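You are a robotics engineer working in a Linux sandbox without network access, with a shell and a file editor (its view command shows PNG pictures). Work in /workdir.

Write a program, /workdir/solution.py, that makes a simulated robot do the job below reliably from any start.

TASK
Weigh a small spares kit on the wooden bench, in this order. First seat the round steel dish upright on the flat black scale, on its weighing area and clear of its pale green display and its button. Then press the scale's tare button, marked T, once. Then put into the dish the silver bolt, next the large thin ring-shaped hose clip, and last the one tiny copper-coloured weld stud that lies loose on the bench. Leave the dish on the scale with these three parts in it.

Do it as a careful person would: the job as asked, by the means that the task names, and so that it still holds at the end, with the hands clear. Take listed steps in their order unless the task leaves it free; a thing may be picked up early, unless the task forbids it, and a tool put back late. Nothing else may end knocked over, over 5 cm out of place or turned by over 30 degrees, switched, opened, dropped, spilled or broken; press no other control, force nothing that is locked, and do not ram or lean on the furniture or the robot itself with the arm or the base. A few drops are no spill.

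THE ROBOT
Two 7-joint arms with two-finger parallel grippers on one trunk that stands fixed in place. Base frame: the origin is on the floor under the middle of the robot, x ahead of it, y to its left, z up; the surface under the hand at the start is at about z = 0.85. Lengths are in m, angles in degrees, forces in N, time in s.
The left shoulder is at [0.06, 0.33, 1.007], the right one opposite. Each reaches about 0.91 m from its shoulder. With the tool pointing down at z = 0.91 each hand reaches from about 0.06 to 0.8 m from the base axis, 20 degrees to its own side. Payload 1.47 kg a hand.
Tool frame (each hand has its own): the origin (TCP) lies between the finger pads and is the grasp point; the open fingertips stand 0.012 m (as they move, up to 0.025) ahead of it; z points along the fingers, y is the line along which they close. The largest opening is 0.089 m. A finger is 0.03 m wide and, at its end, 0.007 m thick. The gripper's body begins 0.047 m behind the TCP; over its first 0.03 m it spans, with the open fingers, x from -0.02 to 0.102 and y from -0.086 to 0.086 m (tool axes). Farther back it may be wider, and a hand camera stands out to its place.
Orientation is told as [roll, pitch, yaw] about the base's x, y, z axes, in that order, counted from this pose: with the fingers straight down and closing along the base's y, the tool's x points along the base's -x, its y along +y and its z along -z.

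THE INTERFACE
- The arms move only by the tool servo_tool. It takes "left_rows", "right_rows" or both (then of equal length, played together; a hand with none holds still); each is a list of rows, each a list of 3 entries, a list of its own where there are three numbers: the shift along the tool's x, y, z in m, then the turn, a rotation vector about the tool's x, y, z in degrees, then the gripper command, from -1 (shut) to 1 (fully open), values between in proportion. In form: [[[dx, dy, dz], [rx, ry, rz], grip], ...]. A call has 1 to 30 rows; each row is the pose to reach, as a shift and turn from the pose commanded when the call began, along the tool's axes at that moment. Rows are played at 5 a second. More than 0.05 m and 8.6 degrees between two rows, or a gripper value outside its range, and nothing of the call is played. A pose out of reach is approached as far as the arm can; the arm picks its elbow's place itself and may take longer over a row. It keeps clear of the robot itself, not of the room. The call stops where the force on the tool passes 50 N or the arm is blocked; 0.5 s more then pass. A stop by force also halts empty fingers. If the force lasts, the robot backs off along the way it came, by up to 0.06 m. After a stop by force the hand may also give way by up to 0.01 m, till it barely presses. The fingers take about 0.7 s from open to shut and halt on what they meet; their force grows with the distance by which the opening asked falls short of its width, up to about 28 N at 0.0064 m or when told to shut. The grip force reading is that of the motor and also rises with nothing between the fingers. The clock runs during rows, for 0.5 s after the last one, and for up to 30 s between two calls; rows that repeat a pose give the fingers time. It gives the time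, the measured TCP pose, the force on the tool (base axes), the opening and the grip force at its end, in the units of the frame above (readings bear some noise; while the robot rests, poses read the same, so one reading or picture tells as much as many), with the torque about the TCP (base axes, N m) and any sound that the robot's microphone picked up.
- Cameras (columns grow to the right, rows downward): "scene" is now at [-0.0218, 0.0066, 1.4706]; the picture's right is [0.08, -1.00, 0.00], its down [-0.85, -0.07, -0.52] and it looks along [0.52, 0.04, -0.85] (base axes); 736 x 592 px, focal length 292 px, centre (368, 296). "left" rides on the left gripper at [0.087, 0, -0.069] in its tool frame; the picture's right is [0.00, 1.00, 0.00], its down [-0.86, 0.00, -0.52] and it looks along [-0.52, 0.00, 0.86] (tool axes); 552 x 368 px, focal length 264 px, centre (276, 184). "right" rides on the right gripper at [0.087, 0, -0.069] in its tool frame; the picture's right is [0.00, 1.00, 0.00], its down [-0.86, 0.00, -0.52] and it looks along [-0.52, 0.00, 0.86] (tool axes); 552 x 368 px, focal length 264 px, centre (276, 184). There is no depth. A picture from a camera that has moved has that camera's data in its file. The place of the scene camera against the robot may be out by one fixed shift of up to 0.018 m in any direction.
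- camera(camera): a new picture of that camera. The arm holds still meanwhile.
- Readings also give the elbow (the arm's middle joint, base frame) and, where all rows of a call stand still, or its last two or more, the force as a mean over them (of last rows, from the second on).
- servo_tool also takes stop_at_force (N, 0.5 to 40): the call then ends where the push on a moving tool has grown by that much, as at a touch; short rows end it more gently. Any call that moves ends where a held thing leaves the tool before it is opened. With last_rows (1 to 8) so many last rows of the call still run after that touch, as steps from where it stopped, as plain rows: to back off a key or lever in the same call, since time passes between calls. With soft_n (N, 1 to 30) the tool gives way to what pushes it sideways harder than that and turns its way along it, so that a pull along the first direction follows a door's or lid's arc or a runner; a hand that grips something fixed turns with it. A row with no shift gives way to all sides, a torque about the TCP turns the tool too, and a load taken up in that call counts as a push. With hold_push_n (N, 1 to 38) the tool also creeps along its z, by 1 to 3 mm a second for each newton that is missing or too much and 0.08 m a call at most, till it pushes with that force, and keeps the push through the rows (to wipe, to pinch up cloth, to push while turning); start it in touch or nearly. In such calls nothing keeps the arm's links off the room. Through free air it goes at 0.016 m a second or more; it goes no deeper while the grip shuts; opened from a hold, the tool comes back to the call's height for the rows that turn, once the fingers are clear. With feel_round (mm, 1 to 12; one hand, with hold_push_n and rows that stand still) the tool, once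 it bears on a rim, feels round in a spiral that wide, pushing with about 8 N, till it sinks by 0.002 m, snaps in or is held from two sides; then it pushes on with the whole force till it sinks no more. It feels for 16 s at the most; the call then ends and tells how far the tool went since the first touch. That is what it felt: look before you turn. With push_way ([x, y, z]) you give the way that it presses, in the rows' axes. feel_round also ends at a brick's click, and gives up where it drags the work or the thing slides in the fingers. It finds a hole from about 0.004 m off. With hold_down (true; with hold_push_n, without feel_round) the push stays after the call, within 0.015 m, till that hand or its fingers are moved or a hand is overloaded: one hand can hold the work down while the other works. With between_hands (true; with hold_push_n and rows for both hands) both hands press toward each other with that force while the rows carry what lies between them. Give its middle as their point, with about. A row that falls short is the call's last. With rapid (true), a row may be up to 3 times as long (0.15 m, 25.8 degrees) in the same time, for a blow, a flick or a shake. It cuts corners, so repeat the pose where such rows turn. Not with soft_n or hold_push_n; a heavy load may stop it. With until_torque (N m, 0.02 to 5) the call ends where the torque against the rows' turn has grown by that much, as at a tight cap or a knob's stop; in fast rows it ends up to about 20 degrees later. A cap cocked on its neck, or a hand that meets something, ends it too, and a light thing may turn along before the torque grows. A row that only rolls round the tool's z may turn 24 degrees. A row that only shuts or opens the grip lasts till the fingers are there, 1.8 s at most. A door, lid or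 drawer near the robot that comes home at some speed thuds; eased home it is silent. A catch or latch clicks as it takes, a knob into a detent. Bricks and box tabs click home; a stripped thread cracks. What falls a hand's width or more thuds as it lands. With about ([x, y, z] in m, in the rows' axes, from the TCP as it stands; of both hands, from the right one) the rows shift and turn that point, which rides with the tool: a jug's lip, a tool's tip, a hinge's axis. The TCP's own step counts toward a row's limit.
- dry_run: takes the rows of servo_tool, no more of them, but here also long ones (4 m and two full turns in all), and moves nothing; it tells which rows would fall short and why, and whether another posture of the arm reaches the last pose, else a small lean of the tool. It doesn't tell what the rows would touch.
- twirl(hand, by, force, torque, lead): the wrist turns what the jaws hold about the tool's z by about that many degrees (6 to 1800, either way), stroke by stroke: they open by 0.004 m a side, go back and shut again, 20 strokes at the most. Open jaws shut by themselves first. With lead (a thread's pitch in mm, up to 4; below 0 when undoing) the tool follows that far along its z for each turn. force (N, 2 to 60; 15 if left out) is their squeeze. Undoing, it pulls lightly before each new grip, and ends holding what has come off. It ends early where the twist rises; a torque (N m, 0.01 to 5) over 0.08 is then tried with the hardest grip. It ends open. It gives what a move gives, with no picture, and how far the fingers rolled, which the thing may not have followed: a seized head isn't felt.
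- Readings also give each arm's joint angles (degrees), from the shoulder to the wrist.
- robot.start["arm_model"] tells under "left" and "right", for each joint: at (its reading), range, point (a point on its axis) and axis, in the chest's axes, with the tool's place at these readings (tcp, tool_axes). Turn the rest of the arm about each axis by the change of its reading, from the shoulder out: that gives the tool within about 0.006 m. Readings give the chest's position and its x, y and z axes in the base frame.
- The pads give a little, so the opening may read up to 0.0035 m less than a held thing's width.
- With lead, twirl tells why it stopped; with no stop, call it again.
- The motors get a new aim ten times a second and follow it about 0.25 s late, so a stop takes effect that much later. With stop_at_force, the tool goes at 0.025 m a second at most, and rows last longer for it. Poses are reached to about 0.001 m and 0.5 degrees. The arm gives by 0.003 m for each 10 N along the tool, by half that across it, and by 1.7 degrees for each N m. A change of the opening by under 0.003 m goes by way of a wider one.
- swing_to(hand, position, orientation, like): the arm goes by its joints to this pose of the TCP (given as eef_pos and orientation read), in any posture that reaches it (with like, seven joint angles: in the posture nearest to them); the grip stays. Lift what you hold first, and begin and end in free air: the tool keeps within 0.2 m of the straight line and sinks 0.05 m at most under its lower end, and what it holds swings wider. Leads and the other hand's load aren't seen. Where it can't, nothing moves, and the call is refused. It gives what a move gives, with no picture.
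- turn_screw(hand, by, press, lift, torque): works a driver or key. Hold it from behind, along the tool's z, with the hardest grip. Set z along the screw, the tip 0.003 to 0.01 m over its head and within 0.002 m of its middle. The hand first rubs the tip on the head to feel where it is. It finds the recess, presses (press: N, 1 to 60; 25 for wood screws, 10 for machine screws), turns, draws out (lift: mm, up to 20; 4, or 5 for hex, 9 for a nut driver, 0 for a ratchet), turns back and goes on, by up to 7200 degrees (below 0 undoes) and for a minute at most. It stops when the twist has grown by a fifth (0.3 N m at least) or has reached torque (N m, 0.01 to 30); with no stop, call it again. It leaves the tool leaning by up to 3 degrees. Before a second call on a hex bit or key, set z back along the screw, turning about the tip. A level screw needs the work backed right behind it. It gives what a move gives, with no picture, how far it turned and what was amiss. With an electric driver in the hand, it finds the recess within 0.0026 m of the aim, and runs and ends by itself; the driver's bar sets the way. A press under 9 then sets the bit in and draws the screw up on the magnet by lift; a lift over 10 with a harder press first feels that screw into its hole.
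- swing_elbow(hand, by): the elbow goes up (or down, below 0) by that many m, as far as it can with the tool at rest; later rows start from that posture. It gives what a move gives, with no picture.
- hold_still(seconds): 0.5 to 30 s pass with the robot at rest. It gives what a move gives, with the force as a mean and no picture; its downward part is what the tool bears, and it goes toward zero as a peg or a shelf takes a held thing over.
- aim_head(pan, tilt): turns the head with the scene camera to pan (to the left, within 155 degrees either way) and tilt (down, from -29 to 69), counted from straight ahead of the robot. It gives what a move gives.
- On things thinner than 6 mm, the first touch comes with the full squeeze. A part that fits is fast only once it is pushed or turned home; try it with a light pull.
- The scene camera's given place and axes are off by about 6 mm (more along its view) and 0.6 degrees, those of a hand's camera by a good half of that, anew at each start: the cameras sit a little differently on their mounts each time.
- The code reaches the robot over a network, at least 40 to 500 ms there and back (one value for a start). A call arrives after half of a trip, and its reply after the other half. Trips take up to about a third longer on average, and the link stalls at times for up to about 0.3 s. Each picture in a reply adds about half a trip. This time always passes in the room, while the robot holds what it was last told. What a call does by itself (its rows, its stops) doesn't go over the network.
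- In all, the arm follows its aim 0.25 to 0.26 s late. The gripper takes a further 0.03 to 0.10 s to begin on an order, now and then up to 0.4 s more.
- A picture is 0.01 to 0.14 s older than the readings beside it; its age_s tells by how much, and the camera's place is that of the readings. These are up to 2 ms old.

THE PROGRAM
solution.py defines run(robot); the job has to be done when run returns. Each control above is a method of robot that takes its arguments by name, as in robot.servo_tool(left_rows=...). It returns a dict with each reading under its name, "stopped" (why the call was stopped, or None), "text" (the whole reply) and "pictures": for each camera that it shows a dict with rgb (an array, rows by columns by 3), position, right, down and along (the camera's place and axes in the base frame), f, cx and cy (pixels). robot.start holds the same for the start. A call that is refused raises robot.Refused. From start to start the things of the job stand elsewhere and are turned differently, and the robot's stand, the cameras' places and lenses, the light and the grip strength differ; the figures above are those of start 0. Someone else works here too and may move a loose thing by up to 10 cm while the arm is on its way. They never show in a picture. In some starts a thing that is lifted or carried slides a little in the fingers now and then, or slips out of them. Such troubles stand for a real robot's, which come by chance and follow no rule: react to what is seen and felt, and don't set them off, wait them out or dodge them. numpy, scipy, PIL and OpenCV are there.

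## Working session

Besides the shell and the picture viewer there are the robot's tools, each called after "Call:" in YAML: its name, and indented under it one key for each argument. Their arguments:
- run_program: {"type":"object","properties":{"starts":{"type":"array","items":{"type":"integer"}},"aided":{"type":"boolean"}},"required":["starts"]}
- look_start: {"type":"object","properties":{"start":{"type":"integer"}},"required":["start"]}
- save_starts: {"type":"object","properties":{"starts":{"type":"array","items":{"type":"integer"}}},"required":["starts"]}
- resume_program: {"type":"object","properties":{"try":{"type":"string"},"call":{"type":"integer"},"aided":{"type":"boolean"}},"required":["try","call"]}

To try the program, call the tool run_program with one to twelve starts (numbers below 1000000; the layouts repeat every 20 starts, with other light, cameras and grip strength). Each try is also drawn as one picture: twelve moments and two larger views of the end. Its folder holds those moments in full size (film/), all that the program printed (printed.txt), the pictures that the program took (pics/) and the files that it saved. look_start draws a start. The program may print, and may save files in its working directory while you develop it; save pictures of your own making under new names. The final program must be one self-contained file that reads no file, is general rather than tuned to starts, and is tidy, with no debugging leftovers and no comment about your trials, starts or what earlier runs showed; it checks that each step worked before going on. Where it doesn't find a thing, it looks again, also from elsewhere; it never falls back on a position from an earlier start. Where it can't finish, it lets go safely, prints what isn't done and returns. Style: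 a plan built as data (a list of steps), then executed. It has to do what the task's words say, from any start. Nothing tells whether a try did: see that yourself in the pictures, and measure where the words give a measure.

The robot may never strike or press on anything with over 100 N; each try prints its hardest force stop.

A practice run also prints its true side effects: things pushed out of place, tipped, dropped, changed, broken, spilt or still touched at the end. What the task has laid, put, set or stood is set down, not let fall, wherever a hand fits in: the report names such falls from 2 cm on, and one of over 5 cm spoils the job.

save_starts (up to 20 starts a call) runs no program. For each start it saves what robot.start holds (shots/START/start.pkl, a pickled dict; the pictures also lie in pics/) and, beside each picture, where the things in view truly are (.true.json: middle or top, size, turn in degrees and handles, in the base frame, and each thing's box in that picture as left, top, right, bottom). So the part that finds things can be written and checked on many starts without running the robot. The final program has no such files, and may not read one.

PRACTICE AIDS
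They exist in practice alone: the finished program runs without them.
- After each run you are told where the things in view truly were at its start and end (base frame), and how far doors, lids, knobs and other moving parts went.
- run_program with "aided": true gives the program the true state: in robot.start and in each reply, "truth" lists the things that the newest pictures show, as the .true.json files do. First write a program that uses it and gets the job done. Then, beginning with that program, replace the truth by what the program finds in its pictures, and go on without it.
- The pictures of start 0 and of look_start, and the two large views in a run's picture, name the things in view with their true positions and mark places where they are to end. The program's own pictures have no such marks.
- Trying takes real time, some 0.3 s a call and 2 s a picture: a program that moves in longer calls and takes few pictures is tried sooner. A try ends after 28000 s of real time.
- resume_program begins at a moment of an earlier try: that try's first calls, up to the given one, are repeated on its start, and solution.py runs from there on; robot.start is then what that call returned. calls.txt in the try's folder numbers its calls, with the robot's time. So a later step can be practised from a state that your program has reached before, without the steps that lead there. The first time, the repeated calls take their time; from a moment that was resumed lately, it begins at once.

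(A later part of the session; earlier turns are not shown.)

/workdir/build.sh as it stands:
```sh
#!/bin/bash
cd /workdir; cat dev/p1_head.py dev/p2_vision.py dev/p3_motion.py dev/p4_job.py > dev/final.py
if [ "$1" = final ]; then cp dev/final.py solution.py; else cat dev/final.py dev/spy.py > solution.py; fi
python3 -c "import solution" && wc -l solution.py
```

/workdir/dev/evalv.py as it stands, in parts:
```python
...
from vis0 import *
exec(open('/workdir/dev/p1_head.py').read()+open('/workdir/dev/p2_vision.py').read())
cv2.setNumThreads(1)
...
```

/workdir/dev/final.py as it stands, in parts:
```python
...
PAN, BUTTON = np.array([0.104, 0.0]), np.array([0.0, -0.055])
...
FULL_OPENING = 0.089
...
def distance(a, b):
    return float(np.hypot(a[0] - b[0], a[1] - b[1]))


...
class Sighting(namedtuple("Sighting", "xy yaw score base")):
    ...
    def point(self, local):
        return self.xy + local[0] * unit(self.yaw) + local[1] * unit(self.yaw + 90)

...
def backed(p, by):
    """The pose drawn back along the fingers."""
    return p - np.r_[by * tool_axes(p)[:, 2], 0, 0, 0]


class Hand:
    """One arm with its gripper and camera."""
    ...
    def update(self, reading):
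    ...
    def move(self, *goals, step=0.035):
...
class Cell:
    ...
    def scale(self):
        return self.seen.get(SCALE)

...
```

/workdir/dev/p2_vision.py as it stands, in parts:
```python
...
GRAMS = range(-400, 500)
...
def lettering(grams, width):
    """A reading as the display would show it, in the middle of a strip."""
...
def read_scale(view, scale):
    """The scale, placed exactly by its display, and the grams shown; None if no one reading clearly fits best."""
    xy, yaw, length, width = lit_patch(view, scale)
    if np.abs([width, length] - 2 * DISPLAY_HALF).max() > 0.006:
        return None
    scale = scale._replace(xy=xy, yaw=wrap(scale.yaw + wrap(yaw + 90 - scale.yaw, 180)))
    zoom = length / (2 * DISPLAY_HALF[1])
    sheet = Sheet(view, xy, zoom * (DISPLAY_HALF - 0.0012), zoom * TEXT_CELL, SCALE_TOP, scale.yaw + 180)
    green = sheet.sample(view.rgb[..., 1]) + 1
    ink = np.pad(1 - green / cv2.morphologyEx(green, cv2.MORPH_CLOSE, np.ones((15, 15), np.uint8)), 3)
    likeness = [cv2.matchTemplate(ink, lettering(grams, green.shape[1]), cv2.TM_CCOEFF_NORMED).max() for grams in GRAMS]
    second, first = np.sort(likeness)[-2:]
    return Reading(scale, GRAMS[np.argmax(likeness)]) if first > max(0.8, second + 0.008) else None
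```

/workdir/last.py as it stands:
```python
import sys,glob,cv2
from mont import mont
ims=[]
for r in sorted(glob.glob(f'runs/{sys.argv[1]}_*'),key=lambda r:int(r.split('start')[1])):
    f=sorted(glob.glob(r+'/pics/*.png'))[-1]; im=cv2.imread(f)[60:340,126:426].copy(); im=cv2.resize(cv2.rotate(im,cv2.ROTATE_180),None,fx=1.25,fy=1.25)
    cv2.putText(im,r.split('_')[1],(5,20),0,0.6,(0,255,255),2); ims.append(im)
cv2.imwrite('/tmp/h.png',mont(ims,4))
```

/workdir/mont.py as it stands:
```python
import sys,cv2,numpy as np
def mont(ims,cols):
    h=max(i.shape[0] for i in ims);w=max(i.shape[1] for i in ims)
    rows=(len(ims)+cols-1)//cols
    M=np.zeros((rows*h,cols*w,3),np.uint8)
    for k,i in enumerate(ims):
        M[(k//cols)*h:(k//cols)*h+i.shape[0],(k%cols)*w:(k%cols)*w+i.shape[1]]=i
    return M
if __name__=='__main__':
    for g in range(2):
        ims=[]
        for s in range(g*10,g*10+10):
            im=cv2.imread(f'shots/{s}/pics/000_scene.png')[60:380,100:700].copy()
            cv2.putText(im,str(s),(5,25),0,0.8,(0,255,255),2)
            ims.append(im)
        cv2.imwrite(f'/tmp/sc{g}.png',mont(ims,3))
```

Call:
run_program:
  starts: [23,63,123,146,143,76,32,33,34,35,42,47]
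  aided: true

```text
start 23: the program ran to its end; ended at 251 s after 123 calls; force stops 0; side effects: none; picture: runs/017_start23/film.png
truly, at the start (base frame, m): steel parts dish middle [0.63, 0.125, 0.871], turned 15.0 degrees; parts scale pan top [0.668, -0.069, 0.868], turned -90.0 degrees; parts scale tare button middle [0.564, -0.124, 0.869], slid to -0.0 (shut 0.0, open 0.002); bolt middle [0.476, 0.146, 0.859], turned -101.0 degrees; parts dish top [0.63, 0.125, 0.864], turned 15.0 degrees; hose clip middle [0.408, -0.139, 0.856], turned -53.0 degrees; weld stud middle [0.374, -0.344, 0.853], turned 67.0 degrees; right feeder hopper gate middle [0.674, 0.876, 1.044], slid to -0.0 (shut 0.0, open 0.04); parts scale middle [0.65, -0.069, 0.859], turned -90.0 degrees; cross screwdriver middle [0.72, -0.269, 0.865], turned 2.0 degrees; right feeder level paddle middle [0.632, 0.919, 0.887], turned to -0.0 degrees (shut 0.0, open 14.0); spanner middle [0.72, -0.219, 0.854], turned 0.0 degrees; sample jug middle [0.68, 0.33, 0.922], turned -70.0 degrees
truly, at the end (base frame, m): steel parts dish middle [0.67, -0.067, 0.889], turned 12.0 degrees; parts scale pan top [0.668, -0.069, 0.868], turned -90.0 degrees; parts scale tare button middle [0.564, -0.124, 0.869], slid to -0.0 (shut 0.0, open 0.002); bolt middle [0.639, -0.063, 0.891], turned -91.0 degrees; parts dish top [0.67, -0.067, 0.882], turned 12.0 degrees; hose clip middle [0.69, -0.063, 0.888], turned 62.0 degrees; right feeder hopper gate middle [0.674, 0.876, 1.044], slid to -0.0 (shut 0.0, open 0.04); marker pen middle [0.585, -0.64, 0.859], turned -87.0 degrees; right feeder level paddle middle [0.632, 0.919, 0.887], turned to -0.0 degrees (shut 0.0, open 14.0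); cross screwdriver middle [0.72, -0.269, 0.865], turned 2.0 degrees; sample jug middle [0.68, 0.33, 0.922], turned -70.0 degrees
truly, parts that move: parts scale tare button slides from 0 (shut) to 2 (open) mm: -0 at the start, -0 to -0 on the way, -0 at the end; right feeder hopper gate slides from 0 (shut) to 40 (open) mm: -0 at the start, -0 to -0 on the way, -0 at the end; right feeder level paddle turns from 0 (shut) to 14 (open) degrees: -0 at the start, -0 to -0 on the way, -0 at the end; degreaser spray trigger turns from 0 (shut) to 20 (open) degrees: -0 at the start, -0 to -0 on the way, -0 at the end
the bolt into the dish:the bolt is not where it was seen ['leave the dish on the scale; the scale reads 62 g'] 31

start 63: the program ran to its end; ended at 263 s after 106 calls; force stops 0; side effects: none; picture: runs/017_start63/film.png
truly, at the start (base frame, m): steel parts dish middle [0.63, 0.125, 0.871], turned 15.0 degrees; parts scale pan top [0.668, -0.069, 0.868], turned -90.0 degrees; parts scale tare button middle [0.564, -0.124, 0.869], slid to -0.0 (shut 0.0, open 0.002); bolt middle [0.476, 0.146, 0.859], turned -101.0 degrees; parts dish top [0.63, 0.125, 0.864], turned 15.0 degrees; hose clip middle [0.408, -0.139, 0.856], turned -53.0 degrees; weld stud middle [0.374, -0.344, 0.853], turned 67.0 degrees; right feeder hopper gate middle [0.674, 0.876, 1.044], slid to -0.0 (shut 0.0, open 0.04); right feeder hopper lid middle [0.63, 0.884, 1.268], turned to -0.0 degrees (shut 0.0, open 110.0); right feeder level paddle middle [0.632, 0.919, 0.887], turned to -0.0 degrees (shut 0.0, open 14.0); sample jug middle [0.68, 0.33, 0.922], turned -70.0 degrees; parts scale middle [0.65, -0.069, 0.859], turned -90.0 degrees
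truly, at the end (base frame, m): steel parts dish middle [0.67, -0.069, 0.889], turned 20.0 degrees; parts scale pan top [0.668, -0.069, 0.868], turned -90.0 degrees; bolt middle [0.628, -0.078, 0.889], turned -81.0 degrees; parts dish top [0.67, -0.069, 0.882], turned 20.0 degrees; hose clip middle [0.691, -0.06, 0.888], turned 64.0 degrees; right feeder hopper gate middle [0.674, 0.876, 1.044], slid to -0.0 (shut 0.0, open 0.04); right feeder hopper lid middle [0.63, 0.884, 1.268], turned to -0.0 degrees (shut 0.0, open 110.0); marker pen middle [0.585, -0.64, 0.859], turned -87.0 degrees; right feeder level paddle middle [0.632, 0.919, 0.887], turned to -0.0 degrees (shut 0.0, open 14.0); cross screwdriver middle [0.72, -0.269, 0.865], turned 2.0 degrees; sample jug middle [0.68, 0.33, 0.922], turned -70.0 degrees
truly, parts that move: parts scale tare button slides from 0 (shut) to 2 (open) mm: -0 at the start, -0 to -0 on the way, -0 at the end; right feeder hopper gate slides from 0 (shut) to 40 (open) mm: -0 at the start, -0 to -0 on the way, -0 at the end; right feeder hopper lid turns from 0 (shut) to 110 (open) degrees: -0 at the start, -0 to -0 on the way, -0 at the end; right feeder level paddle turns from 0 (shut) to 14 (open) degrees: -0 at the start, -0 to -0 on the way, -0 at the end
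the bolt into the dish:it slipped out of the fingers ['leave the dish on the scale; the scale reads 62 g'] 25

start 123: the program ran to its end; ended at 267 s after 108 calls; force stops 0; side effects: none; picture: runs/017_start123/film.png
truly, at the start (base frame, m): steel parts dish middle [0.63, 0.125, 0.871], turned 15.0 degrees; parts scale pan top [0.668, -0.069, 0.868], turned -90.0 degrees; parts scale tare button middle [0.564, -0.124, 0.869], slid to -0.0 (shut 0.0, open 0.002); bolt middle [0.476, 0.146, 0.859], turned -101.0 degrees; parts dish top [0.63, 0.125, 0.864], turned 15.0 degrees; hose clip middle [0.408, -0.139, 0.856], turned -53.0 degrees; weld stud middle [0.374, -0.344, 0.853], turned 67.0 degrees; right feeder hopper lid middle [0.63, 0.884, 1.268], turned to -0.0 degrees (shut 0.0, open 110.0); right feeder hopper gate middle [0.674, 0.876, 1.044], slid to -0.0 (shut 0.0, open 0.04); parts scale middle [0.65, -0.069, 0.859], turned -90.0 degrees; cross screwdriver middle [0.72, -0.269, 0.865], turned 2.0 degrees; spanner middle [0.72, -0.219, 0.854], turned 0.0 degrees; right feeder level paddle middle [0.632, 0.919, 0.887], turned to -0.0 degrees (shut 0.0, open 14.0); sample jug middle [0.68, 0.33, 0.922], turned -70.0 degrees
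truly, at the end (base frame, m): steel parts dish middle [0.669, -0.069, 0.889], turned 14.0 degrees; parts scale pan top [0.668, -0.069, 0.868], turned -90.0 degrees; parts scale tare button middle [0.564, -0.124, 0.869], slid to -0.0 (shut 0.0, open 0.002); bolt middle [0.64, -0.069, 0.891], turned -91.0 degrees; parts dish top [0.669, -0.069, 0.882], turned 14.0 degrees; hose clip middle [0.687, -0.063, 0.888], turned 66.0 degrees; right feeder hopper lid middle [0.63, 0.884, 1.268], turned to -0.0 degrees (shut 0.0, open 110.0); right feeder hopper gate middle [0.674, 0.876, 1.044], slid to -0.0 (shut 0.0, open 0.04); marker pen middle [0.585, -0.64, 0.859], turned -87.0 degrees; right feeder level paddle middle [0.632, 0.919, 0.887], turned to -0.0 degrees (shut 0.0, open 14.0); cross screwdriver middle [0.72, -0.269, 0.865], turned 2.0 degrees; sample jug middle [0.68, 0.33, 0.922], turned -70.0 degrees
truly, parts that move: parts scale tare button slides from 0 (shut) to 2 (open) mm: -0 at the start, -0 to -0 on the way, -0 at the end; right feeder hopper lid turns from 0 (shut) to 110 (open) degrees: -0 at the start, -0 to -0 on the way, -0 at the end; right feeder hopper gate slides from 0 (shut) to 40 (open) mm: -0 at the start, -0 to -0 on the way, -0 at the end; right feeder level paddle turns from 0 (shut) to 14 (open) degrees: -0 at the start, -0 to -0 on the way, -0 at the end
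 ['leave the dish on the scale; the scale reads 62 g'] 25

start 146: the program ran to its end; ended at 273 s after 127 calls; force stops 0; side effects: none; picture: runs/017_start146/film.png
truly, at the start (base frame, m): steel parts dish middle [0.539, 0.24, 0.871], turned -11.0 degrees; parts scale pan top [0.718, -0.092, 0.868], turned -90.0 degrees; parts scale tare button middle [0.614, -0.147, 0.869], slid to -0.0 (shut 0.0, open 0.002); bolt middle [0.494, -0.085, 0.859], turned -21.0 degrees; parts dish top [0.539, 0.24, 0.864], turned -11.0 degrees; hose clip middle [0.584, 0.045, 0.856], turned 85.0 degrees
truly, at the end (base frame, m): steel parts dish middle [0.718, -0.093, 0.889], turned -7.0 degrees; parts scale pan top [0.718, -0.092, 0.868], turned -90.0 degrees; parts scale tare button middle [0.614, -0.147, 0.869], slid to -0.0 (shut 0.0, open 0.002); bolt middle [0.69, -0.093, 0.891], turned -91.0 degrees; parts dish top [0.718, -0.093, 0.882], turned -7.0 degrees; hose clip middle [0.744, -0.087, 0.888], turned 61.0 degrees; marker pen middle [0.635, -0.64, 0.859], turned -87.0 degrees; sample jug middle [0.73, 0.308, 0.922], turned -70.0 degrees
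truly, parts that move: parts scale tare button slides from 0 (shut) to 2 (open) mm: -0 at the start, -0 to -0 on the way, -0 at the end
 ['leave the dish on the scale; the scale reads 62 g'] 28

start 143: the program ran to its end; ended at 257 s after 123 calls; force stops 0; side effects: none; picture: runs/017_start143/film.png
truly, at the start (base frame, m): steel parts dish middle [0.63, 0.125, 0.871], turned 15.0 degrees; parts scale pan top [0.668, -0.069, 0.868], turned -90.0 degrees; parts scale tare button middle [0.564, -0.124, 0.869], slid to -0.0 (shut 0.0, open 0.002); bolt middle [0.476, 0.146, 0.859], turned -101.0 degrees; parts dish top [0.63, 0.125, 0.864], turned 15.0 degrees; hose clip middle [0.408, -0.139, 0.856], turned -53.0 degrees; weld stud middle [0.374, -0.344, 0.853], turned 67.0 degrees; right feeder hopper gate middle [0.674, 0.876, 1.044], slid to -0.0 (shut 0.0, open 0.04); right feeder level paddle middle [0.632, 0.919, 0.887], turned to -0.0 degrees (shut 0.0, open 14.0); parts scale middle [0.65, -0.069, 0.859], turned -90.0 degrees; sample jug middle [0.68, 0.33, 0.922], turned -70.0 degrees
truly, at the end (base frame, m): steel parts dish middle [0.67, -0.069, 0.889], turned 17.0 degrees; parts scale pan top [0.668, -0.069, 0.868], turned -90.0 degrees; bolt middle [0.636, -0.069, 0.888], turned -59.0 degrees; parts dish top [0.67, -0.069, 0.882], turned 17.0 degrees; hose clip middle [0.697, -0.062, 0.888], turned 65.0 degrees; right feeder hopper gate middle [0.674, 0.876, 1.044], slid to -0.0 (shut 0.0, open 0.04); marker pen middle [0.585, -0.64, 0.859], turned -87.0 degrees; right feeder level paddle middle [0.632, 0.919, 0.887], turned to -0.0 degrees (shut 0.0, open 14.0); cross screwdriver middle [0.72, -0.269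, 0.865], turned 2.0 degrees; sample jug middle [0.68, 0.33, 0.922], turned -70.0 degrees
truly, parts that move: parts scale tare button slides from 0 (shut) to 2 (open) mm: -0 at the start, -0 to -0 on the way, -0 at the end; right feeder hopper gate slides from 0 (shut) to 40 (open) mm: -0 at the start, -0 to -0 on the way, -0 at the end; right feeder level paddle turns from 0 (shut) to 14 (open) degrees: -0 at the start, -0 to -0 on the way, -0 at the end
the bolt into the dish:it slipped out of the fingers | the bolt into the dish:it slipped out of the fingers ['leave the dish on the scale; the scale reads 62 g'] 29

start 76: the program ran to its end; ended at 310 s after 127 calls; force stops 0; side effects: none; picture: runs/017_start76/film.png
truly, at the start (base frame, m): steel parts dish middle [0.6, 0.13, 0.871], turned -90.0 degrees; parts scale pan top [0.638, -0.09, 0.868], turned -90.0 degrees; parts scale tare button middle [0.534, -0.145, 0.869], slid to -0.0 (shut 0.0, open 0.002); bolt middle [0.432, 0.071, 0.859], turned -91.0 degrees; parts dish top [0.6, 0.13, 0.864], turned -90.0 degrees; hose clip middle [0.367, 0.04, 0.856], turned -53.0 degrees; weld stud middle [0.323, -0.341, 0.853], turned -101.0 degrees; parts scale middle [0.62, -0.09, 0.859], turned -90.0 degrees; cross screwdriver middle [0.69, -0.29, 0.865], turned 2.0 degrees; spanner middle [0.69, -0.24, 0.854], turned 0.0 degrees; sample jug middle [0.65, 0.31, 0.922], turned -70.0 degrees
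truly, at the end (base frame, m): steel parts dish middle [0.641, -0.09, 0.889], turned -90.0 degrees; parts scale pan top [0.638, -0.09, 0.868], turned -90.0 degrees; bolt middle [0.613, -0.09, 0.891], turned -91.0 degrees; parts dish top [0.641, -0.09, 0.882], turned -90.0 degrees; hose clip middle [0.664, -0.085, 0.888], turned 59.0 degrees; marker pen middle [0.585, -0.59, 0.859], turned -87.0 degrees; sample jug middle [0.65, 0.31, 0.922], turned -70.0 degrees; cross screwdriver middle [0.69, -0.29, 0.865], turned 2.0 degrees; spanner middle [0.69, -0.24, 0.854], turned 0.0 degrees
truly, parts that move: parts scale tare button slides from 0 (shut) to 2 (open) mm: -0 at the start, -0 to -0 on the way, -0 at the end
ose clip into the dish:the hose clip is not where it was seen ['leave the dish on the scale; the scale reads 62 g'] 28

start 32: the program ran to its end; ended at 250 s after 110 calls; force stops 0; side effects: none; picture: runs/017_start32/film.png
truly, at the start (base frame, m): steel parts dish middle [0.635, 0.197, 0.871], turned -89.0 degrees; parts scale pan top [0.668, 0.018, 0.868], turned -90.0 degrees; parts scale tare button middle [0.564, -0.037, 0.869], slid to -0.0 (shut 0.0, open 0.002); bolt middle [0.33, 0.181, 0.859], turned -107.0 degrees; parts dish top [0.635, 0.197, 0.864], turned -89.0 degrees; hose clip middle [0.39, -0.043, 0.856], turned 112.0 degrees; weld stud middle [0.394, 0.124, 0.853], turned -143.0 degrees; parts scale middle [0.65, 0.018, 0.859], turned -90.0 degrees; cross screwdriver middle [0.72, -0.182, 0.865], turned 2.0 degrees; spanner middle [0.72, -0.132, 0.854], turned 0.0 degrees
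truly, at the end (base frame, m): steel parts dish middle [0.669, 0.018, 0.889], turned -92.0 degrees; parts scale pan top [0.668, 0.018, 0.868], turned -90.0 degrees; parts scale tare button middle [0.564, -0.037, 0.869], slid to -0.0 (shut 0.0, open 0.002); bolt middle [0.642, 0.022, 0.891], turned -91.0 degrees; parts dish top [0.669, 0.018, 0.882], turned -92.0 degrees; hose clip middle [0.693, 0.028, 0.888], turned 102.0 degrees; weld stud middle [0.672, -0.014, 0.885], turned -121.0 degrees; marker pen middle [0.585, -0.54, 0.859], turned -87.0 degrees; sample jug middle [0.68, 0.418, 0.922], turned -70.0 degrees
truly, parts that move: parts scale tare button slides from 0 (shut) to 2 (open) mm: -0 at the start, -0 to -0 on the way, -0 at the end
 ['leave the dish on the scale; the scale reads 62 g'] 24

start 33: the program ran to its end; ended at 218 s after 109 calls; force stops 0; side effects: none; picture: runs/017_start33/film.png
truly, at the start (base frame, m): steel parts dish middle [0.504, 0.063, 0.871], turned -178.0 degrees; parts scale pan top [0.512, -0.14, 0.868], turned -90.0 degrees; parts scale tare button middle [0.408, -0.195, 0.869], slid to -0.0 (shut 0.0, open 0.002); bolt middle [0.306, 0.03, 0.859], turned -138.0 degrees; parts dish top [0.504, 0.063, 0.864], turned -178.0 degrees; hose clip middle [0.306, -0.186, 0.856], turned -173.0 degrees; weld stud middle [0.298, -0.437, 0.853], turned 98.0 degrees; parts scale middle [0.494, -0.14, 0.859], turned -90.0 degrees; cross screwdriver middle [0.564, -0.34, 0.865], turned 2.0 degrees; spanner middle [0.564, -0.29, 0.854], turned 0.0 degrees; sample jug middle [0.524, 0.26, 0.922], turned -70.0 degrees
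truly, at the end (base frame, m): steel parts dish middle [0.514, -0.141, 0.889], turned -179.0 degrees; parts scale pan top [0.512, -0.14, 0.868], turned -90.0 degrees; parts scale tare button middle [0.408, -0.195, 0.869], slid to -0.0 (shut 0.0, open 0.002); bolt middle [0.484, -0.139, 0.891], turned -91.0 degrees; parts dish top [0.514, -0.141, 0.882], turned -179.0 degrees; hose clip middle [0.523, -0.13, 0.888], turned -110.0 degrees; sample jug middle [0.524, 0.26, 0.922], turned -70.0 degrees; cross screwdriver middle [0.564, -0.34, 0.865], turned 2.0 degrees; marker pen middle [0.535, -0.64, 0.859], turned -87.0 degrees; spanner middle [0.564, -0.29, 0.854], turned 0.0 degrees; spare feed rail middle [0.694, -0.52, 0.861], turned -90.0 degrees; parts scale middle [0.494, -0.14, 0.859], turned -90.0 degrees; wire brush middle [0.779, -0.52, 0.87], turned -90.0 degrees
truly, parts that move: parts scale tare button slides from 0 (shut) to 2 (open) mm: -0 at the start, -0 to -0 on the way, -0 at the end
 ['leave the dish on the scale; the scale reads 62 g'] 24

start 34: the program ran to its end; ended at 259 s after 118 calls; force stops 0; side effects: none; picture: runs/017_start34/film.png
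truly, at the start (base frame, m): steel parts dish middle [0.502, 0.18, 0.871], turned -90.0 degrees; parts scale pan top [0.54, -0.04, 0.868], turned -90.0 degrees; parts scale tare button middle [0.436, -0.095, 0.869], slid to -0.0 (shut 0.0, open 0.002); bolt middle [0.346, 0.196, 0.859], turned 170.0 degrees; parts dish top [0.502, 0.18, 0.864], turned -90.0 degrees; hose clip middle [0.342, 0.089, 0.856], turned 111.0 degrees; weld stud middle [0.383, -0.047, 0.853], turned 116.0 degrees; parts scale middle [0.522, -0.04, 0.859], turned -90.0 degrees; sample jug middle [0.552, 0.36, 0.922], turned -70.0 degrees; cross screwdriver middle [0.592, -0.24, 0.865], turned 2.0 degrees; spanner middle [0.592, -0.19, 0.854], turned 0.0 degrees
truly, at the end (base frame, m): steel parts dish middle [0.542, -0.041, 0.889], turned -93.0 degrees; parts scale pan top [0.54, -0.04, 0.868], turned -90.0 degrees; parts scale tare button middle [0.436, -0.095, 0.869], slid to -0.0 (shut 0.0, open 0.002); bolt middle [0.515, -0.043, 0.891], turned 89.0 degrees; parts dish top [0.542, -0.041, 0.882], turned -93.0 degrees; hose clip middle [0.567, -0.029, 0.888], turned 106.0 degrees; weld stud middle [0.54, -0.078, 0.885], turned 60.0 degrees; sample jug middle [0.552, 0.36, 0.922], turned -70.0 degrees; marker pen middle [0.585, -0.54, 0.859], turned -87.0 degrees; cross screwdriver middle [0.592, -0.24, 0.865], turned 2.0 degrees; spare feed rail middle [0.722, -0.42, 0.861], turned -90.0 degrees; spanner middle [0.592, -0.19, 0.854], turned 0.0 degrees
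truly, parts that move: parts scale tare button slides from 0 (shut) to 2 (open) mm: -0 at the start, -0 to -0 on the way, -0 at the end
 ['leave the dish on the scale; the scale reads 62 g'] 26

start 35: the program ran to its end; ended at 287 s after 126 calls; force stops 0; side effects: none; picture: runs/017_start35/film.png
truly, at the start (base frame, m): steel parts dish middle [0.632, 0.057, 0.871], turned -166.0 degrees; parts scale pan top [0.668, -0.137, 0.868], turned -90.0 degrees; parts scale tare button middle [0.564, -0.192, 0.869], slid to -0.0 (shut 0.0, open 0.002); bolt middle [0.329, 0.168, 0.859], turned 166.0 degrees; parts dish top [0.632, 0.057, 0.864], turned -166.0 degrees; hose clip middle [0.352, -0.147, 0.856], turned 151.0 degrees; weld stud middle [0.388, -0.359, 0.853], turned -44.0 degrees; sample jug middle [0.68, 0.263, 0.922], turned -70.0 degrees; parts scale middle [0.65, -0.137, 0.859], turned -90.0 degrees
truly, at the end (base frame, m): steel parts dish middle [0.668, -0.136, 0.889], turned -162.0 degrees; parts scale pan top [0.668, -0.137, 0.868], turned -90.0 degrees; bolt middle [0.645, -0.133, 0.891], turned 88.0 degrees; parts dish top [0.668, -0.136, 0.882], turned -162.0 degrees; hose clip middle [0.682, -0.12, 0.888], turned -113.0 degrees; marker pen middle [0.585, -0.59, 0.859], turned -87.0 degrees; sample jug middle [0.68, 0.263, 0.922], turned -70.0 degrees; cross screwdriver middle [0.72, -0.337, 0.865], turned 2.0 degrees; spanner middle [0.72, -0.287, 0.854], turned 0.0 degrees
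truly, parts that move: parts scale tare button slides from 0 (shut) to 2 (open) mm: -0 at the start, -0 to -0 on the way, -0 at the end; degreaser spray trigger turns from 0 (shut) to 20 (open) degrees: -0 at the start, -0 to -0 on the way, -0 at the end
 ['leave the dish on the scale; the scale reads 62 g'] 29

start 42: the program ran to its end; ended at 313 s after 136 calls; force stops 0; side effects: none; picture: runs/017_start42/film.png
truly, at the start (base frame, m): steel parts dish middle [0.68, 0.243, 0.871], turned -90.0 degrees; parts scale pan top [0.718, 0.023, 0.868], turned -90.0 degrees; parts scale tare button middle [0.614, -0.032, 0.869], slid to -0.0 (shut 0.0, open 0.002); bolt middle [0.426, 0.32, 0.859], turned 117.0 degrees; parts dish top [0.68, 0.243, 0.864], turned -90.0 degrees; hose clip middle [0.412, 0.145, 0.856], turned -49.0 degrees; parts scale middle [0.7, 0.023, 0.859], turned -90.0 degrees; cross screwdriver middle [0.77, -0.177, 0.865], turned 2.0 degrees; spanner middle [0.77, -0.127, 0.854], turned 0.0 degrees; sample jug middle [0.73, 0.423, 0.922], turned -70.0 degrees
truly, at the end (base frame, m): steel parts dish middle [0.719, 0.024, 0.889], turned -89.0 degrees; parts scale pan top [0.718, 0.023, 0.868], turned -90.0 degrees; parts scale tare button middle [0.614, -0.032, 0.869], slid to -0.0 (shut 0.0, open 0.002); bolt middle [0.689, 0.022, 0.891], turned 88.0 degrees; parts dish top [0.719, 0.024, 0.882], turned -89.0 degrees; hose clip middle [0.726, 0.033, 0.888], turned -73.0 degrees; weld stud middle [0.725, -0.014, 0.885], turned 118.0 degrees; marker pen middle [0.635, -0.54, 0.859], turned -87.0 degrees; sample jug middle [0.73, 0.423, 0.922], turned -70.0 degrees
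truly, parts that move: parts scale tare button slides from 0 (shut) to 2 (open) mm: -0 at the start, -0 to -0 on the way, -0 at the end
 ['leave the dish on the scale; the scale reads 62 g'] 33

start 47: the program ran to its end; ended at 420 s after 171 calls; force stops 0; side effects: none; picture: runs/017_start47/film.png
truly, at the start (base frame, m): steel parts dish middle [0.63, 0.145, 0.871], turned -100.0 degrees; parts scale pan top [0.718, -0.048, 0.868], turned -90.0 degrees; parts scale tare button middle [0.614, -0.103, 0.869], slid to -0.0 (shut 0.0, open 0.002); bolt middle [0.376, 0.262, 0.859], turned 146.0 degrees; parts dish top [0.63, 0.145, 0.864], turned -100.0 degrees; hose clip middle [0.64, -0.193, 0.856], turned -93.0 degrees
truly, at the end (base frame, m): steel parts dish middle [0.719, -0.046, 0.889], turned -100.0 degrees; parts scale pan top [0.718, -0.048, 0.868], turned -90.0 degrees; parts scale tare button middle [0.614, -0.103, 0.869], slid to -0.0 (shut 0.0, open 0.002); bolt middle [0.692, -0.048, 0.891], turned 82.0 degrees; parts dish top [0.719, -0.046, 0.882], turned -100.0 degrees; hose clip middle [0.735, -0.041, 0.888], turned 62.0 degrees; marker pen middle [0.635, -0.59, 0.859], turned -87.0 degrees; sample jug middle [0.73, 0.352, 0.922], turned -70.0 degrees
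truly, parts that move: parts scale tare button slides from 0 (shut) to 2 (open) mm: -0 at the start, -0 to -0 on the way, -0 at the end
the bolt into the dish:the bolt is not where it was seen | ose clip into the dish:it slipped out of the fingers | ose clip into the dish:it slipped out of the fingers ['leave the dish on the scale; the scale reads 62 g'] 39
```

```bash
cd /workdir; python3 last.py 017; for r in runs/017*; do echo $r $(grep CAL $r/out.txt | tr -s ' ' | tr '\n' ' ') "offs" $(grep SCALE $r/out.txt | awk '{printf "%s ", $(NF-1)}') "| OOR" $(grep -v raise_elbow $r/out.txt | grep -c 'out of reach') DRY $(grep -c DRY $r/out.txt) leant $(grep -c leant $r/out.txt); done; grep -B9 -A3 slipped runs/017_start143/out.txt | cut -c1-170
```

```text
runs/017_start123 SCALE [ 0.5615 -0.0714] 0.2 0 g offset inf None CAL right [-2.6 1.1 0. ] SCALE [ 0.5642 -0.0706] 0.2 0 g offset inf None SCALE [ 0.5637 -0.0703] -1.3 300 g offset 0.0021 0.81 SCALE [ 0.5643 -0.0708] 0.0 0 g offset 0.0017 0.9 SCALE [ 0.5642 -0.0708] 0.2 42 g offset 0.0027 0.89 SCALE [ 0.564 -0.0705] -1.2 60 g offset 0.0017 0.81 SCALE [ 0.5641 -0.0705] 0.3 62 g offset 0.0015 0.9 offs inf inf 0.0021 0.0017 0.0027 0.0017 0.0015 | OOR 0 DRY 0 leant 0
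runs/017_start143 SCALE [ 0.5663 -0.0671] -0.0 0 g offset inf None CAL right [ 1.8 -2. 0. ] SCALE [ 0.5647 -0.0694] 0.1 0 g offset inf None SCALE [ 0.5642 -0.0677] -1.0 300 g offset 0.0047 0.68 SCALE [ 0.5642 -0.0688] -0.0 0 g offset 0.0054 0.84 SCALE [ 0.5644 -0.0698] 0.1 0 g offset 0.0059 0.84 SCALE [ 0.5646 -0.0679] -1.1 42 g offset 0.0047 0.68 SCALE [ 0.5643 -0.0689] 0.1 60 g offset 0.0054 0.83 SCALE [ 0.5642 -0.0695] 0.1 62 g offset 0.0059 0.85 offs inf inf 0.0047 0.0054 0.0059 0.0047 0.0054 0.0059 | OOR 0 DRY 0 leant 0
runs/017_start146 SCALE [ 0.6136 -0.0934] -0.1 0 g offset inf None CAL right [2.6 0.5 0. ] CAL left [-1.5 1.2 0. ] SCALE [ 0.6122 -0.0937] 0.1 0 g offset inf None SCALE [ 0.6118 -0.0901] -0.6 300 g offset 0.0087 0.64 SCALE [ 0.6111 -0.0926] 0.1 0 g offset 0.0011 0.71 SCALE [ 0.6125 -0.0938] 0.0 42 g offset 0.0008 0.71 SCALE [ 0.6116 -0.0905] -0.7 60 g offset 0.0027 0.65 SCALE [ 0.6115 -0.0925] -0.0 62 g offset 0.0008 0.73 offs inf inf 0.0087 0.0011 0.0008 0.0027 0.0008 | OOR 0 DRY 0 leant 0
runs/017_start23 SCALE [ 0.5691 -0.0688] -0.5 0 g offset inf None CAL right [ 3.2 -0.1 0. ] SCALE [ 0.5652 -0.0674] -0.2 0 g offset inf None SCALE [ 0.566 -0.0687] -1.1 300 g offset 0.0038 0.8 SCALE [ 0.5661 -0.0681] -0.4 0 g offset 0.0044 0.91 SCALE [ 0.5652 -0.0677] -0.4 0 g offset 0.0054 0.89 SCALE [ 0.5658 -0.069 ] -1.1 42 g offset 0.0038 0.8 SCALE [ 0.5659 -0.0682] -0.6 60 g offset 0.0044 0.9 SCALE [ 0.5652 -0.0676] -0.1 62 g offset 0.005 0.9 offs inf inf 0.0038 0.0044 0.0054 0.0038 0.0044 0.005 | OOR 0 DRY 0 leant 0
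runs/017_start32 SCALE [0.5621 0.0181] -0.3 0 g offset inf None CAL left [0.3 0.1 0. ] CAL right [-1.7 -2.5 0. ] SCALE [0.5653 0.0167] 0.6 0 g offset inf None SCALE [0.5619 0.0186] -0.1 300 g offset 0.0047 0.69 SCALE [0.5617 0.0179] -0.3 0 g offset 0.0044 0.74 SCALE [0.5622 0.0174] 0.1 42 g offset 0.004 0.71 SCALE [0.562 0.0187] 0.3 60 g offset 0.0027 0.68 SCALE [0.5618 0.0182] -0.4 62 g offset 0.0011 0.74 offs inf inf 0.0047 0.0044 0.004 0.0027 0.0011 | OOR 0 DRY 0 leant 0
runs/017_start33 SCALE [ 0.4092 -0.1382] 0.9 0 g offset inf None CAL left [ 1.3 -2.5 0. ] CAL right [-0.8 2.1 0. ] SCALE [ 0.409 -0.1404] -0.3 0 g offset inf None SCALE [ 0.4088 -0.1403] -0.9 300 g offset 0.0008 0.8 SCALE [ 0.409 -0.14 ] 0.0 0 g offset 0.0015 0.9 SCALE [ 0.4091 -0.1405] -0.0 42 g offset 0.0017 0.89 SCALE [ 0.4089 -0.1403] -0.8 60 g offset 0.0008 0.8 SCALE [ 0.409 -0.1405] 0.1 62 g offset 0.0017 0.9 offs inf inf 0.0008 0.0015 0.0017 0.0008 0.0017 | OOR 0 DRY 0 leant 0
runs/017_start34 SCALE [ 0.435 -0.0439] 0.2 0 g offset inf None CAL left [1. 5.2 0. ] CAL right [1.2 4.8 0. ] SCALE [ 0.436 -0.0414] 0.0 0 g offset inf None SCALE [ 0.4344 -0.0377] -0.7 300 g offset 0.0007 0.75 SCALE [ 0.4347 -0.0386] 0.3 0 g offset 0.0008 0.88 SCALE [ 0.4348 -0.0392] -0.1 42 g offset 0.0027 0.87 SCALE [ 0.4346 -0.0387] 0.1 60 g offset 0.0027 0.87 SCALE [ 0.4351 -0.0394] 0.1 62 g offset 0.0034 0.86 offs inf inf 0.0007 0.0008 0.0027 0.0027 0.0034 | OOR 0 DRY 0 leant 0
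runs/017_start35 SCALE [ 0.563 -0.139] 0.3 0 g offset inf None CAL right [0.3 3.4 0. ] CAL left [-1.5 2.2 0. ] SCALE [ 0.5636 -0.1362] 0.5 0 g offset inf None SCALE [ 0.5633 -0.1346] -0.5 300 g offset 0.0044 0.69 SCALE [ 0.5633 -0.1354] 0.2 0 g offset 0.0042 0.79 SCALE [ 0.5629 -0.1359] 0.2 42 g offset 0.0048 0.83 SCALE [ 0.5634 -0.1347] -0.4 60 g offset 0.0044 0.69 SCALE [ 0.5632 -0.1355] 0.7 62 g offset 0.0038 0.82 offs inf inf 0.0044 0.0042 0.0048 0.0044 0.0038 | OOR 0 DRY 0 leant 0
runs/017_start42 SCALE [0.6117 0.0277] -0.2 0 g offset inf None CAL left [-2.1 -4.2 0. ] CAL right [-0.4 2.7 0. ] SCALE [0.6135 0.0247] 0.2 0 g offset inf None SCALE [0.6143 0.0228] 0.1 300 g offset 0.003 0.81 SCALE [0.6145 0.0236] -0.4 0 g offset 0.004 0.9 SCALE [0.6136 0.0243] -0.1 42 g offset 0.004 0.79 SCALE [0.6144 0.0227] -0.2 60 g offset 0.0031 0.81 SCALE [0.613 0.0222] -0.0 62 g offset 0.0015 0.88 offs inf inf 0.003 0.004 0.004 0.0031 0.0015 | OOR 0 DRY 0 leant 0
runs/017_start47 SCALE [ 0.6156 -0.0479] -0.3 0 g offset inf None CAL right [ 2. -1.8 0. ] CAL left [-3.3 -2.6 0. ] SCALE [ 0.6136 -0.0468] -0.3 0 g offset inf None SCALE [ 0.613 -0.0496] -0.6 300 g offset 0.0021 0.78 SCALE [ 0.6134 -0.0495] -0.1 0 g offset 0.0027 0.89 SCALE [ 0.6137 -0.0468] -0.6 0 g offset 0.0046 0.87 SCALE [ 0.6134 -0.0493] -0.9 42 g offset 0.0027 0.77 SCALE [ 0.6134 -0.0492] -0.2 42 g offset 0.0027 0.89 SCALE [ 0.6132 -0.0498] 0.1 42 g offset 0.0032 0.88 SCALE [ 0.6131 -0.0495] -0.7 60 g offset 0.0027 0.77 SCALE [ 0.6134 -0.0492] -0.4 62 g offset 0.0034 0.89 offs inf inf 0.0021 0.0027 0.0046 0.0027 0.0027 0.0032 0.0027 0.0034 | OOR 0 DRY 0 leant 0
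runs/017_start63 SCALE [ 0.5605 -0.0643] 0.2 0 g offset inf None CAL right [-3.2 -4.1 0. ] SCALE [ 0.5633 -0.0691] -0.0 0 g offset inf None SCALE [ 0.5631 -0.0678] -1.1 300 g offset 0.0007 0.74 SCALE [ 0.5632 -0.0685] -0.0 0 g offset 0.0038 0.83 SCALE [ 0.5632 -0.0688] -0.2 42 g offset 0.0032 0.85 SCALE [ 0.5631 -0.0678] -0.9 60 g offset 0.0015 0.74 SCALE [ 0.5631 -0.0689] 0.1 62 g offset 0.0038 0.84 offs inf inf 0.0007 0.0038 0.0032 0.0015 0.0038 | OOR 0 DRY 0 leant 0
runs/017_start76 SCALE [ 0.5357 -0.0859] 0.2 0 g offset inf None CAL right [ 1.3 -4.2 0. ] CAL left [-3.3 0.7 0. ] SCALE [ 0.5365 -0.0906] 0.6 0 g offset inf None SCALE [ 0.533 -0.0895] -0.6 300 g offset 0.0017 0.77 SCALE [ 0.5336 -0.09 ] 0.3 0 g offset 0.0007 0.85 SCALE [ 0.5335 -0.0899] 0.2 42 g offset 0.0011 0.84 SCALE [ 0.5332 -0.0894] -0.7 42 g offset 0.0017 0.76 SCALE [ 0.5336 -0.0897] 0.3 60 g offset 0.0 0.85 SCALE [ 0.5337 -0.0901] 0.3 62 g offset 0.0015 0.86 offs inf inf 0.0017 0.0007 0.0011 0.0017 0.0 0.0015 | OOR 0 DRY 0 leant 0
     find bolt 0.02 [([0.476, 0.141], 79, 0.93, 0.85)]
58 115.0 right move<pick_up<add_part:bolt [0.4759, 0.1446, 0.8991] [0, 0, -101] w 0.0337 gf 0.0 F [1.1, 0.0, 0.9] [75, 41, -38, 78, 26, 70, -45]
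59 117.8 right feel<pick_up<add_part:bolt [0.4784, 0.1448, 0.8746] [0, 0, -101] w 0.0337 gf 0.0 F [0.0, -0.3, 1.6] [75, 42, -37, 80, 26, 66, -45] stopped in row 10 (right
60 119.4 right move<pick_up<add_part:bolt [0.4784, 0.1447, 0.8746] [0, 0, -101] w 0.0337 gf 0.4 F [0.1, -0.7, 0.3] [75, 42, -37, 80, 26, 66, -45]
61 120.7 right grip<pick_up<add_part:bolt [0.4786, 0.1459, 0.8752] [0, 0, -101] w 0.0094 gf 23.1 F [-0.2, 0.4, 1.0] [74, 42, -37, 80, 26, 66, -45]
     truth 62 bolt [0.478, 0.145, 0.859] -> [0.475, 0.144, 0.896] -102.0 0
62 122.1 right move<add_part:bolt [0.4757, 0.1453, 0.9126] [0, 0, -101] w 0.0094 gf 22.8 F [0.8, -0.4, -1.0] [74, 40, -37, 77, 24, 71, -44]
     truth 63 bolt [0.475, 0.144, 0.896] -> [0.596, 0.071, 0.856] -122.0 120
63 124.8 right move<add_part:bolt [0.6268, 0.0349, 0.9499] [3, 2, -90] w 0.0002 gf 18.7 F [1.3, -1.8, 0.0] [52, 46, -35, 61, 25, 77, -68] stopped in row 10 (right hand): 
put the bolt into the dish: it slipped out of the fingers
64 126.0 right move<let_go<withdraw [0.6226, 0.0359, 0.9988] [3, 2, -90] w 0.0002 gf 18.9 F [-0.5, 0.7, -0.2] [50, 45, -34, 53, 24, 84, -67]
65 129.5 right move<travel<look_at [0.5541, -0.0373, 1.0426] [0, 0, -5] w 0.0885 gf 0.0 F [0.2, 0.2, 0.1] [51, 21, -27, 79, 10, 82, -150]
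66 pic 18 right look_at<inspect_scale<_spy_insp
--
76 150.1 right feel<pick_up<add_part:bolt [0.5973, 0.0685, 0.8748] [0, 0, -121] w 0.0341 gf 0.1 F [0.0, -0.2, 0.6] [58, 52, -38, 65, 30, 73, -36] stopped in row 11 (right
77 151.0 right move<pick_up<add_part:bolt [0.5971, 0.0683, 0.8757] [0, 0, -121] w 0.0341 gf 0.1 F [0.2, 0.3, -0.1] [58, 52, -38, 65, 30, 73, -36]
78 152.3 right grip<pick_up<add_part:bolt [0.5971, 0.0684, 0.8759] [0, 0, -122] w 0.0094 gf 22.8 F [0.5, 0.0, -0.6] [58, 52, -38, 65, 30, 73, -36]
     truth 79 bolt [0.597, 0.07, 0.856] -> [0.595, 0.071, 0.895] -125.0 116
79 153.9 right move<add_part:bolt [0.5957, 0.0686, 0.9151] [0, 0, -122] w 0.0094 gf 22.5 F [-0.1, 0.7, -0.5] [58, 50, -38, 61, 29, 78, -34]
     truth 80 bolt [0.595, 0.071, 0.895] -> [0.64, -0.068, 0.897] -65.0 142
80 156.7 right move<add_part:bolt [0.6485, -0.0665, 0.9464] [0, 0, -90] w 0.0029 gf 1.9 F [0.6, -0.3, -0.2] [46, 41, -35, 68, 23, 77, -78]
     truth 81 bolt [0.64, -0.068, 0.897] -> [0.636, -0.069, 0.888] -59.0 119
81 157.8 right feel<add_part:bolt [0.6487, -0.0665, 0.9458] [0, 0, -90] w 0.0001 gf 18.5 F [0.2, 0.3, -0.9] [46, 41, -35, 68, 23, 77, -78] stopped in row 3 (right hand): 
put the bolt into the dish: it slipped out of the fingers
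82 159.1 right move<let_go<withdraw [0.6476, -0.0659, 0.9948] [0, 0, -90] w 0.0001 gf 18.4 F [-0.3, -0.3, 0.1] [44, 41, -34, 60, 22, 85, -76]
83 162.4 right move<travel<look_at [0.5653, -0.1069, 1.0417] [0, 0, -12] w 0.0884 gf 0.1 F [0.5, -0.3, 0.1] [46, 16, -26, 86, 7, 79, -149]
84 pic 22 right look_at<inspect_scale<_spy_insp
```

View /tmp/h.png

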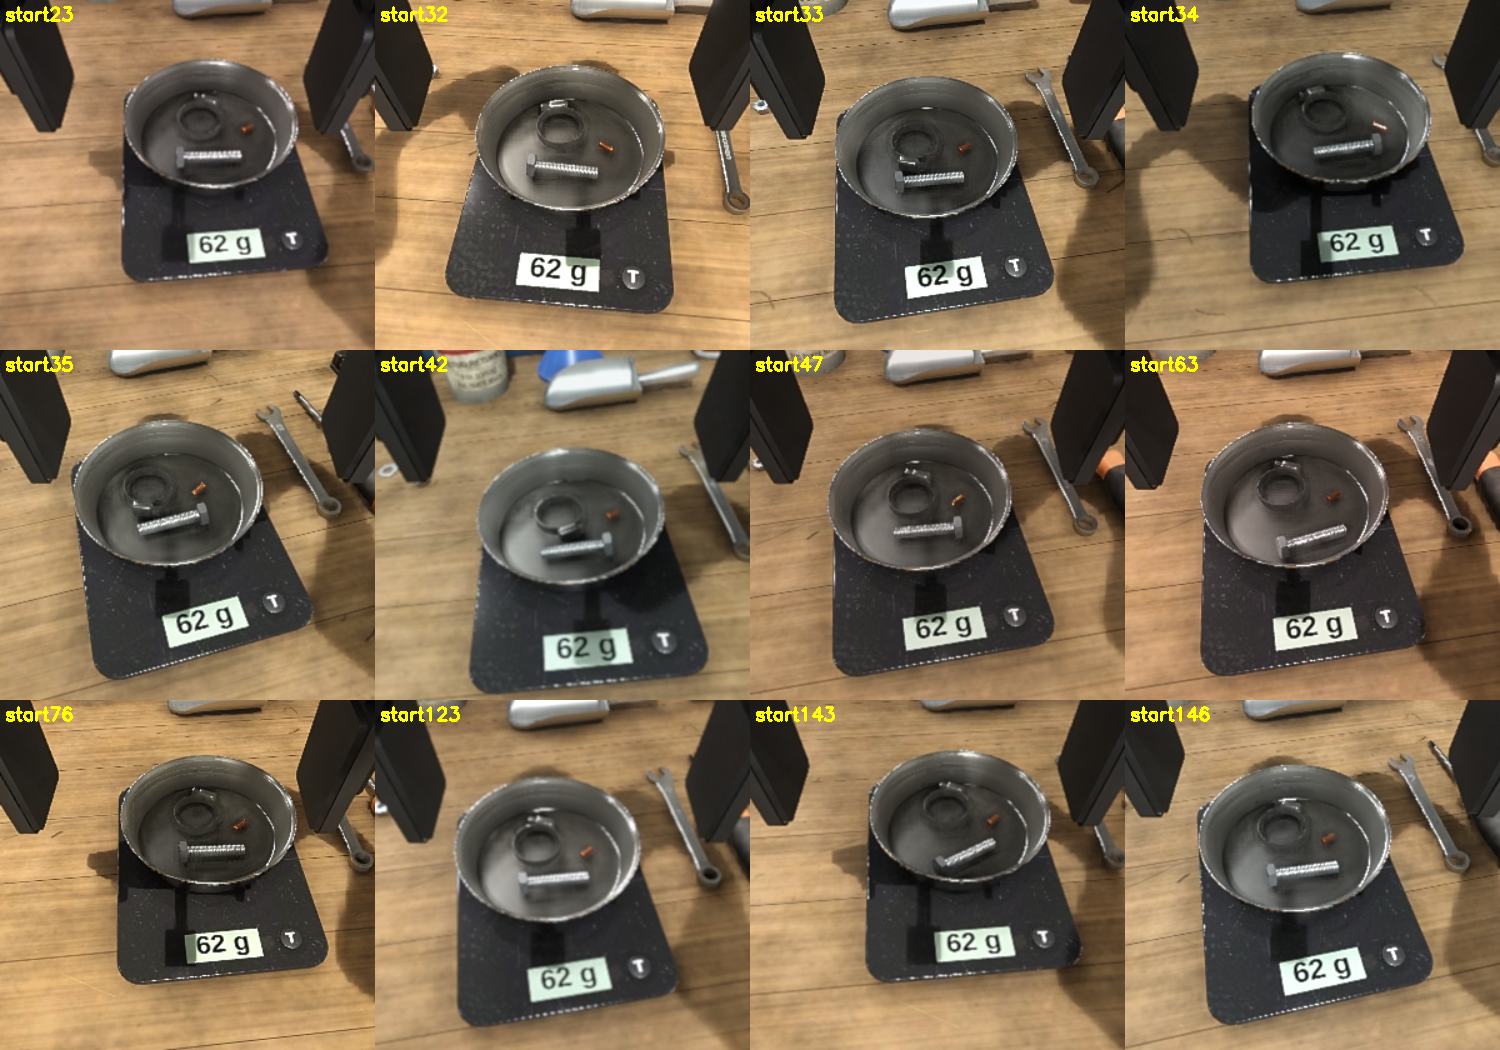

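```bash
cd /workdir; cat > dev/fault.py <<'E'

# ======== practice-only fault injection
_play=Hand.play; _F={}
def _fault_play(self,poses,**o):
    if not _F:
        _F['rng']=np.random.default_rng(int(abs(self.robot.start['left_eef_pos'][0]*1e4+self.robot.start['right_eef_pos'][2]*1e7))+SEED); _F['todo']=set(FAULTS)
    f=sys._getframe(1); kind=None; cell=None
    while f and not kind:
        if f.f_code.co_name=='seat_dish': kind='dish'; cell=f.f_locals['cell']
        if f.f_code.co_name=='add_part': kind=f.f_locals['part'].name; cell=f.f_locals['cell']
        f=f.f_back
    if self.holding and kind in _F['todo'] and not o and distance(poses[0],poses[-1])>0.03:
        pan=cell.scale.point(PAN)
        ks=[k for k,p in enumerate(poses) if k>0 and (kind=='dish' or 0.05<distance(p,pan)<0.135)]
        if ks:
            k=int(_F['rng'].choice(ks)); _F['todo'].discard(kind)
            rows=self.rows(poses[:k+1]+[poses[k]]*3); name=f'{self.name}_rows'
            for r in rows[name][k:]: r[2]=2*min((self.width+0.02)/FULL_OPENING,1)-1
            print('     FAULT',kind,(poses[k][:2]-pan).round(3))
            self.update(self.robot.servo_tool(**rows))
            self.move(backed(self.pose,0.012))
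            return _play(self,[self.pose]*5)
    return _play(self,poses,**o)
Hand.play=_fault_play
E
cat > buildf.sh <<'E'
#!/bin/bash
cd /workdir; ./build.sh >/dev/null; echo "SEED=$1; FAULTS=$2" >> solution.py; cat dev/fault.py >> solution.py; python3 -c "import solution" && echo ok
E
chmod +x buildf.sh
python3 - <<'E'
p='/workdir/dev/p2_vision.py'; s=open(p).read()
s=s.replace('''    likeness = [cv2.matchTemplate(ink, lettering(grams, green.shape[1]), cv2.TM_CCOEFF_NORMED).max() for grams in GRAMS]''','''    likeness = [cv2.matchTemplate(ink, lettering(g, green.shape[1]), cv2.TM_CCOEFF_NORMED).max() for g in GRAMS]''')
open(p,'w').write(s)
E
./buildf.sh 1 "['dish','bolt','hose clip','weld stud']"; awk 'length>120{print FILENAME": "FNR": "$0}' dev/final.py
```

```text
ok
dev/final.py: 851:         barred = scale_outline(a, b) < 0.002 if sighting.base == BENCH else np.hypot(a - BUTTON[0], b - BUTTON[1]) < 0.012
```

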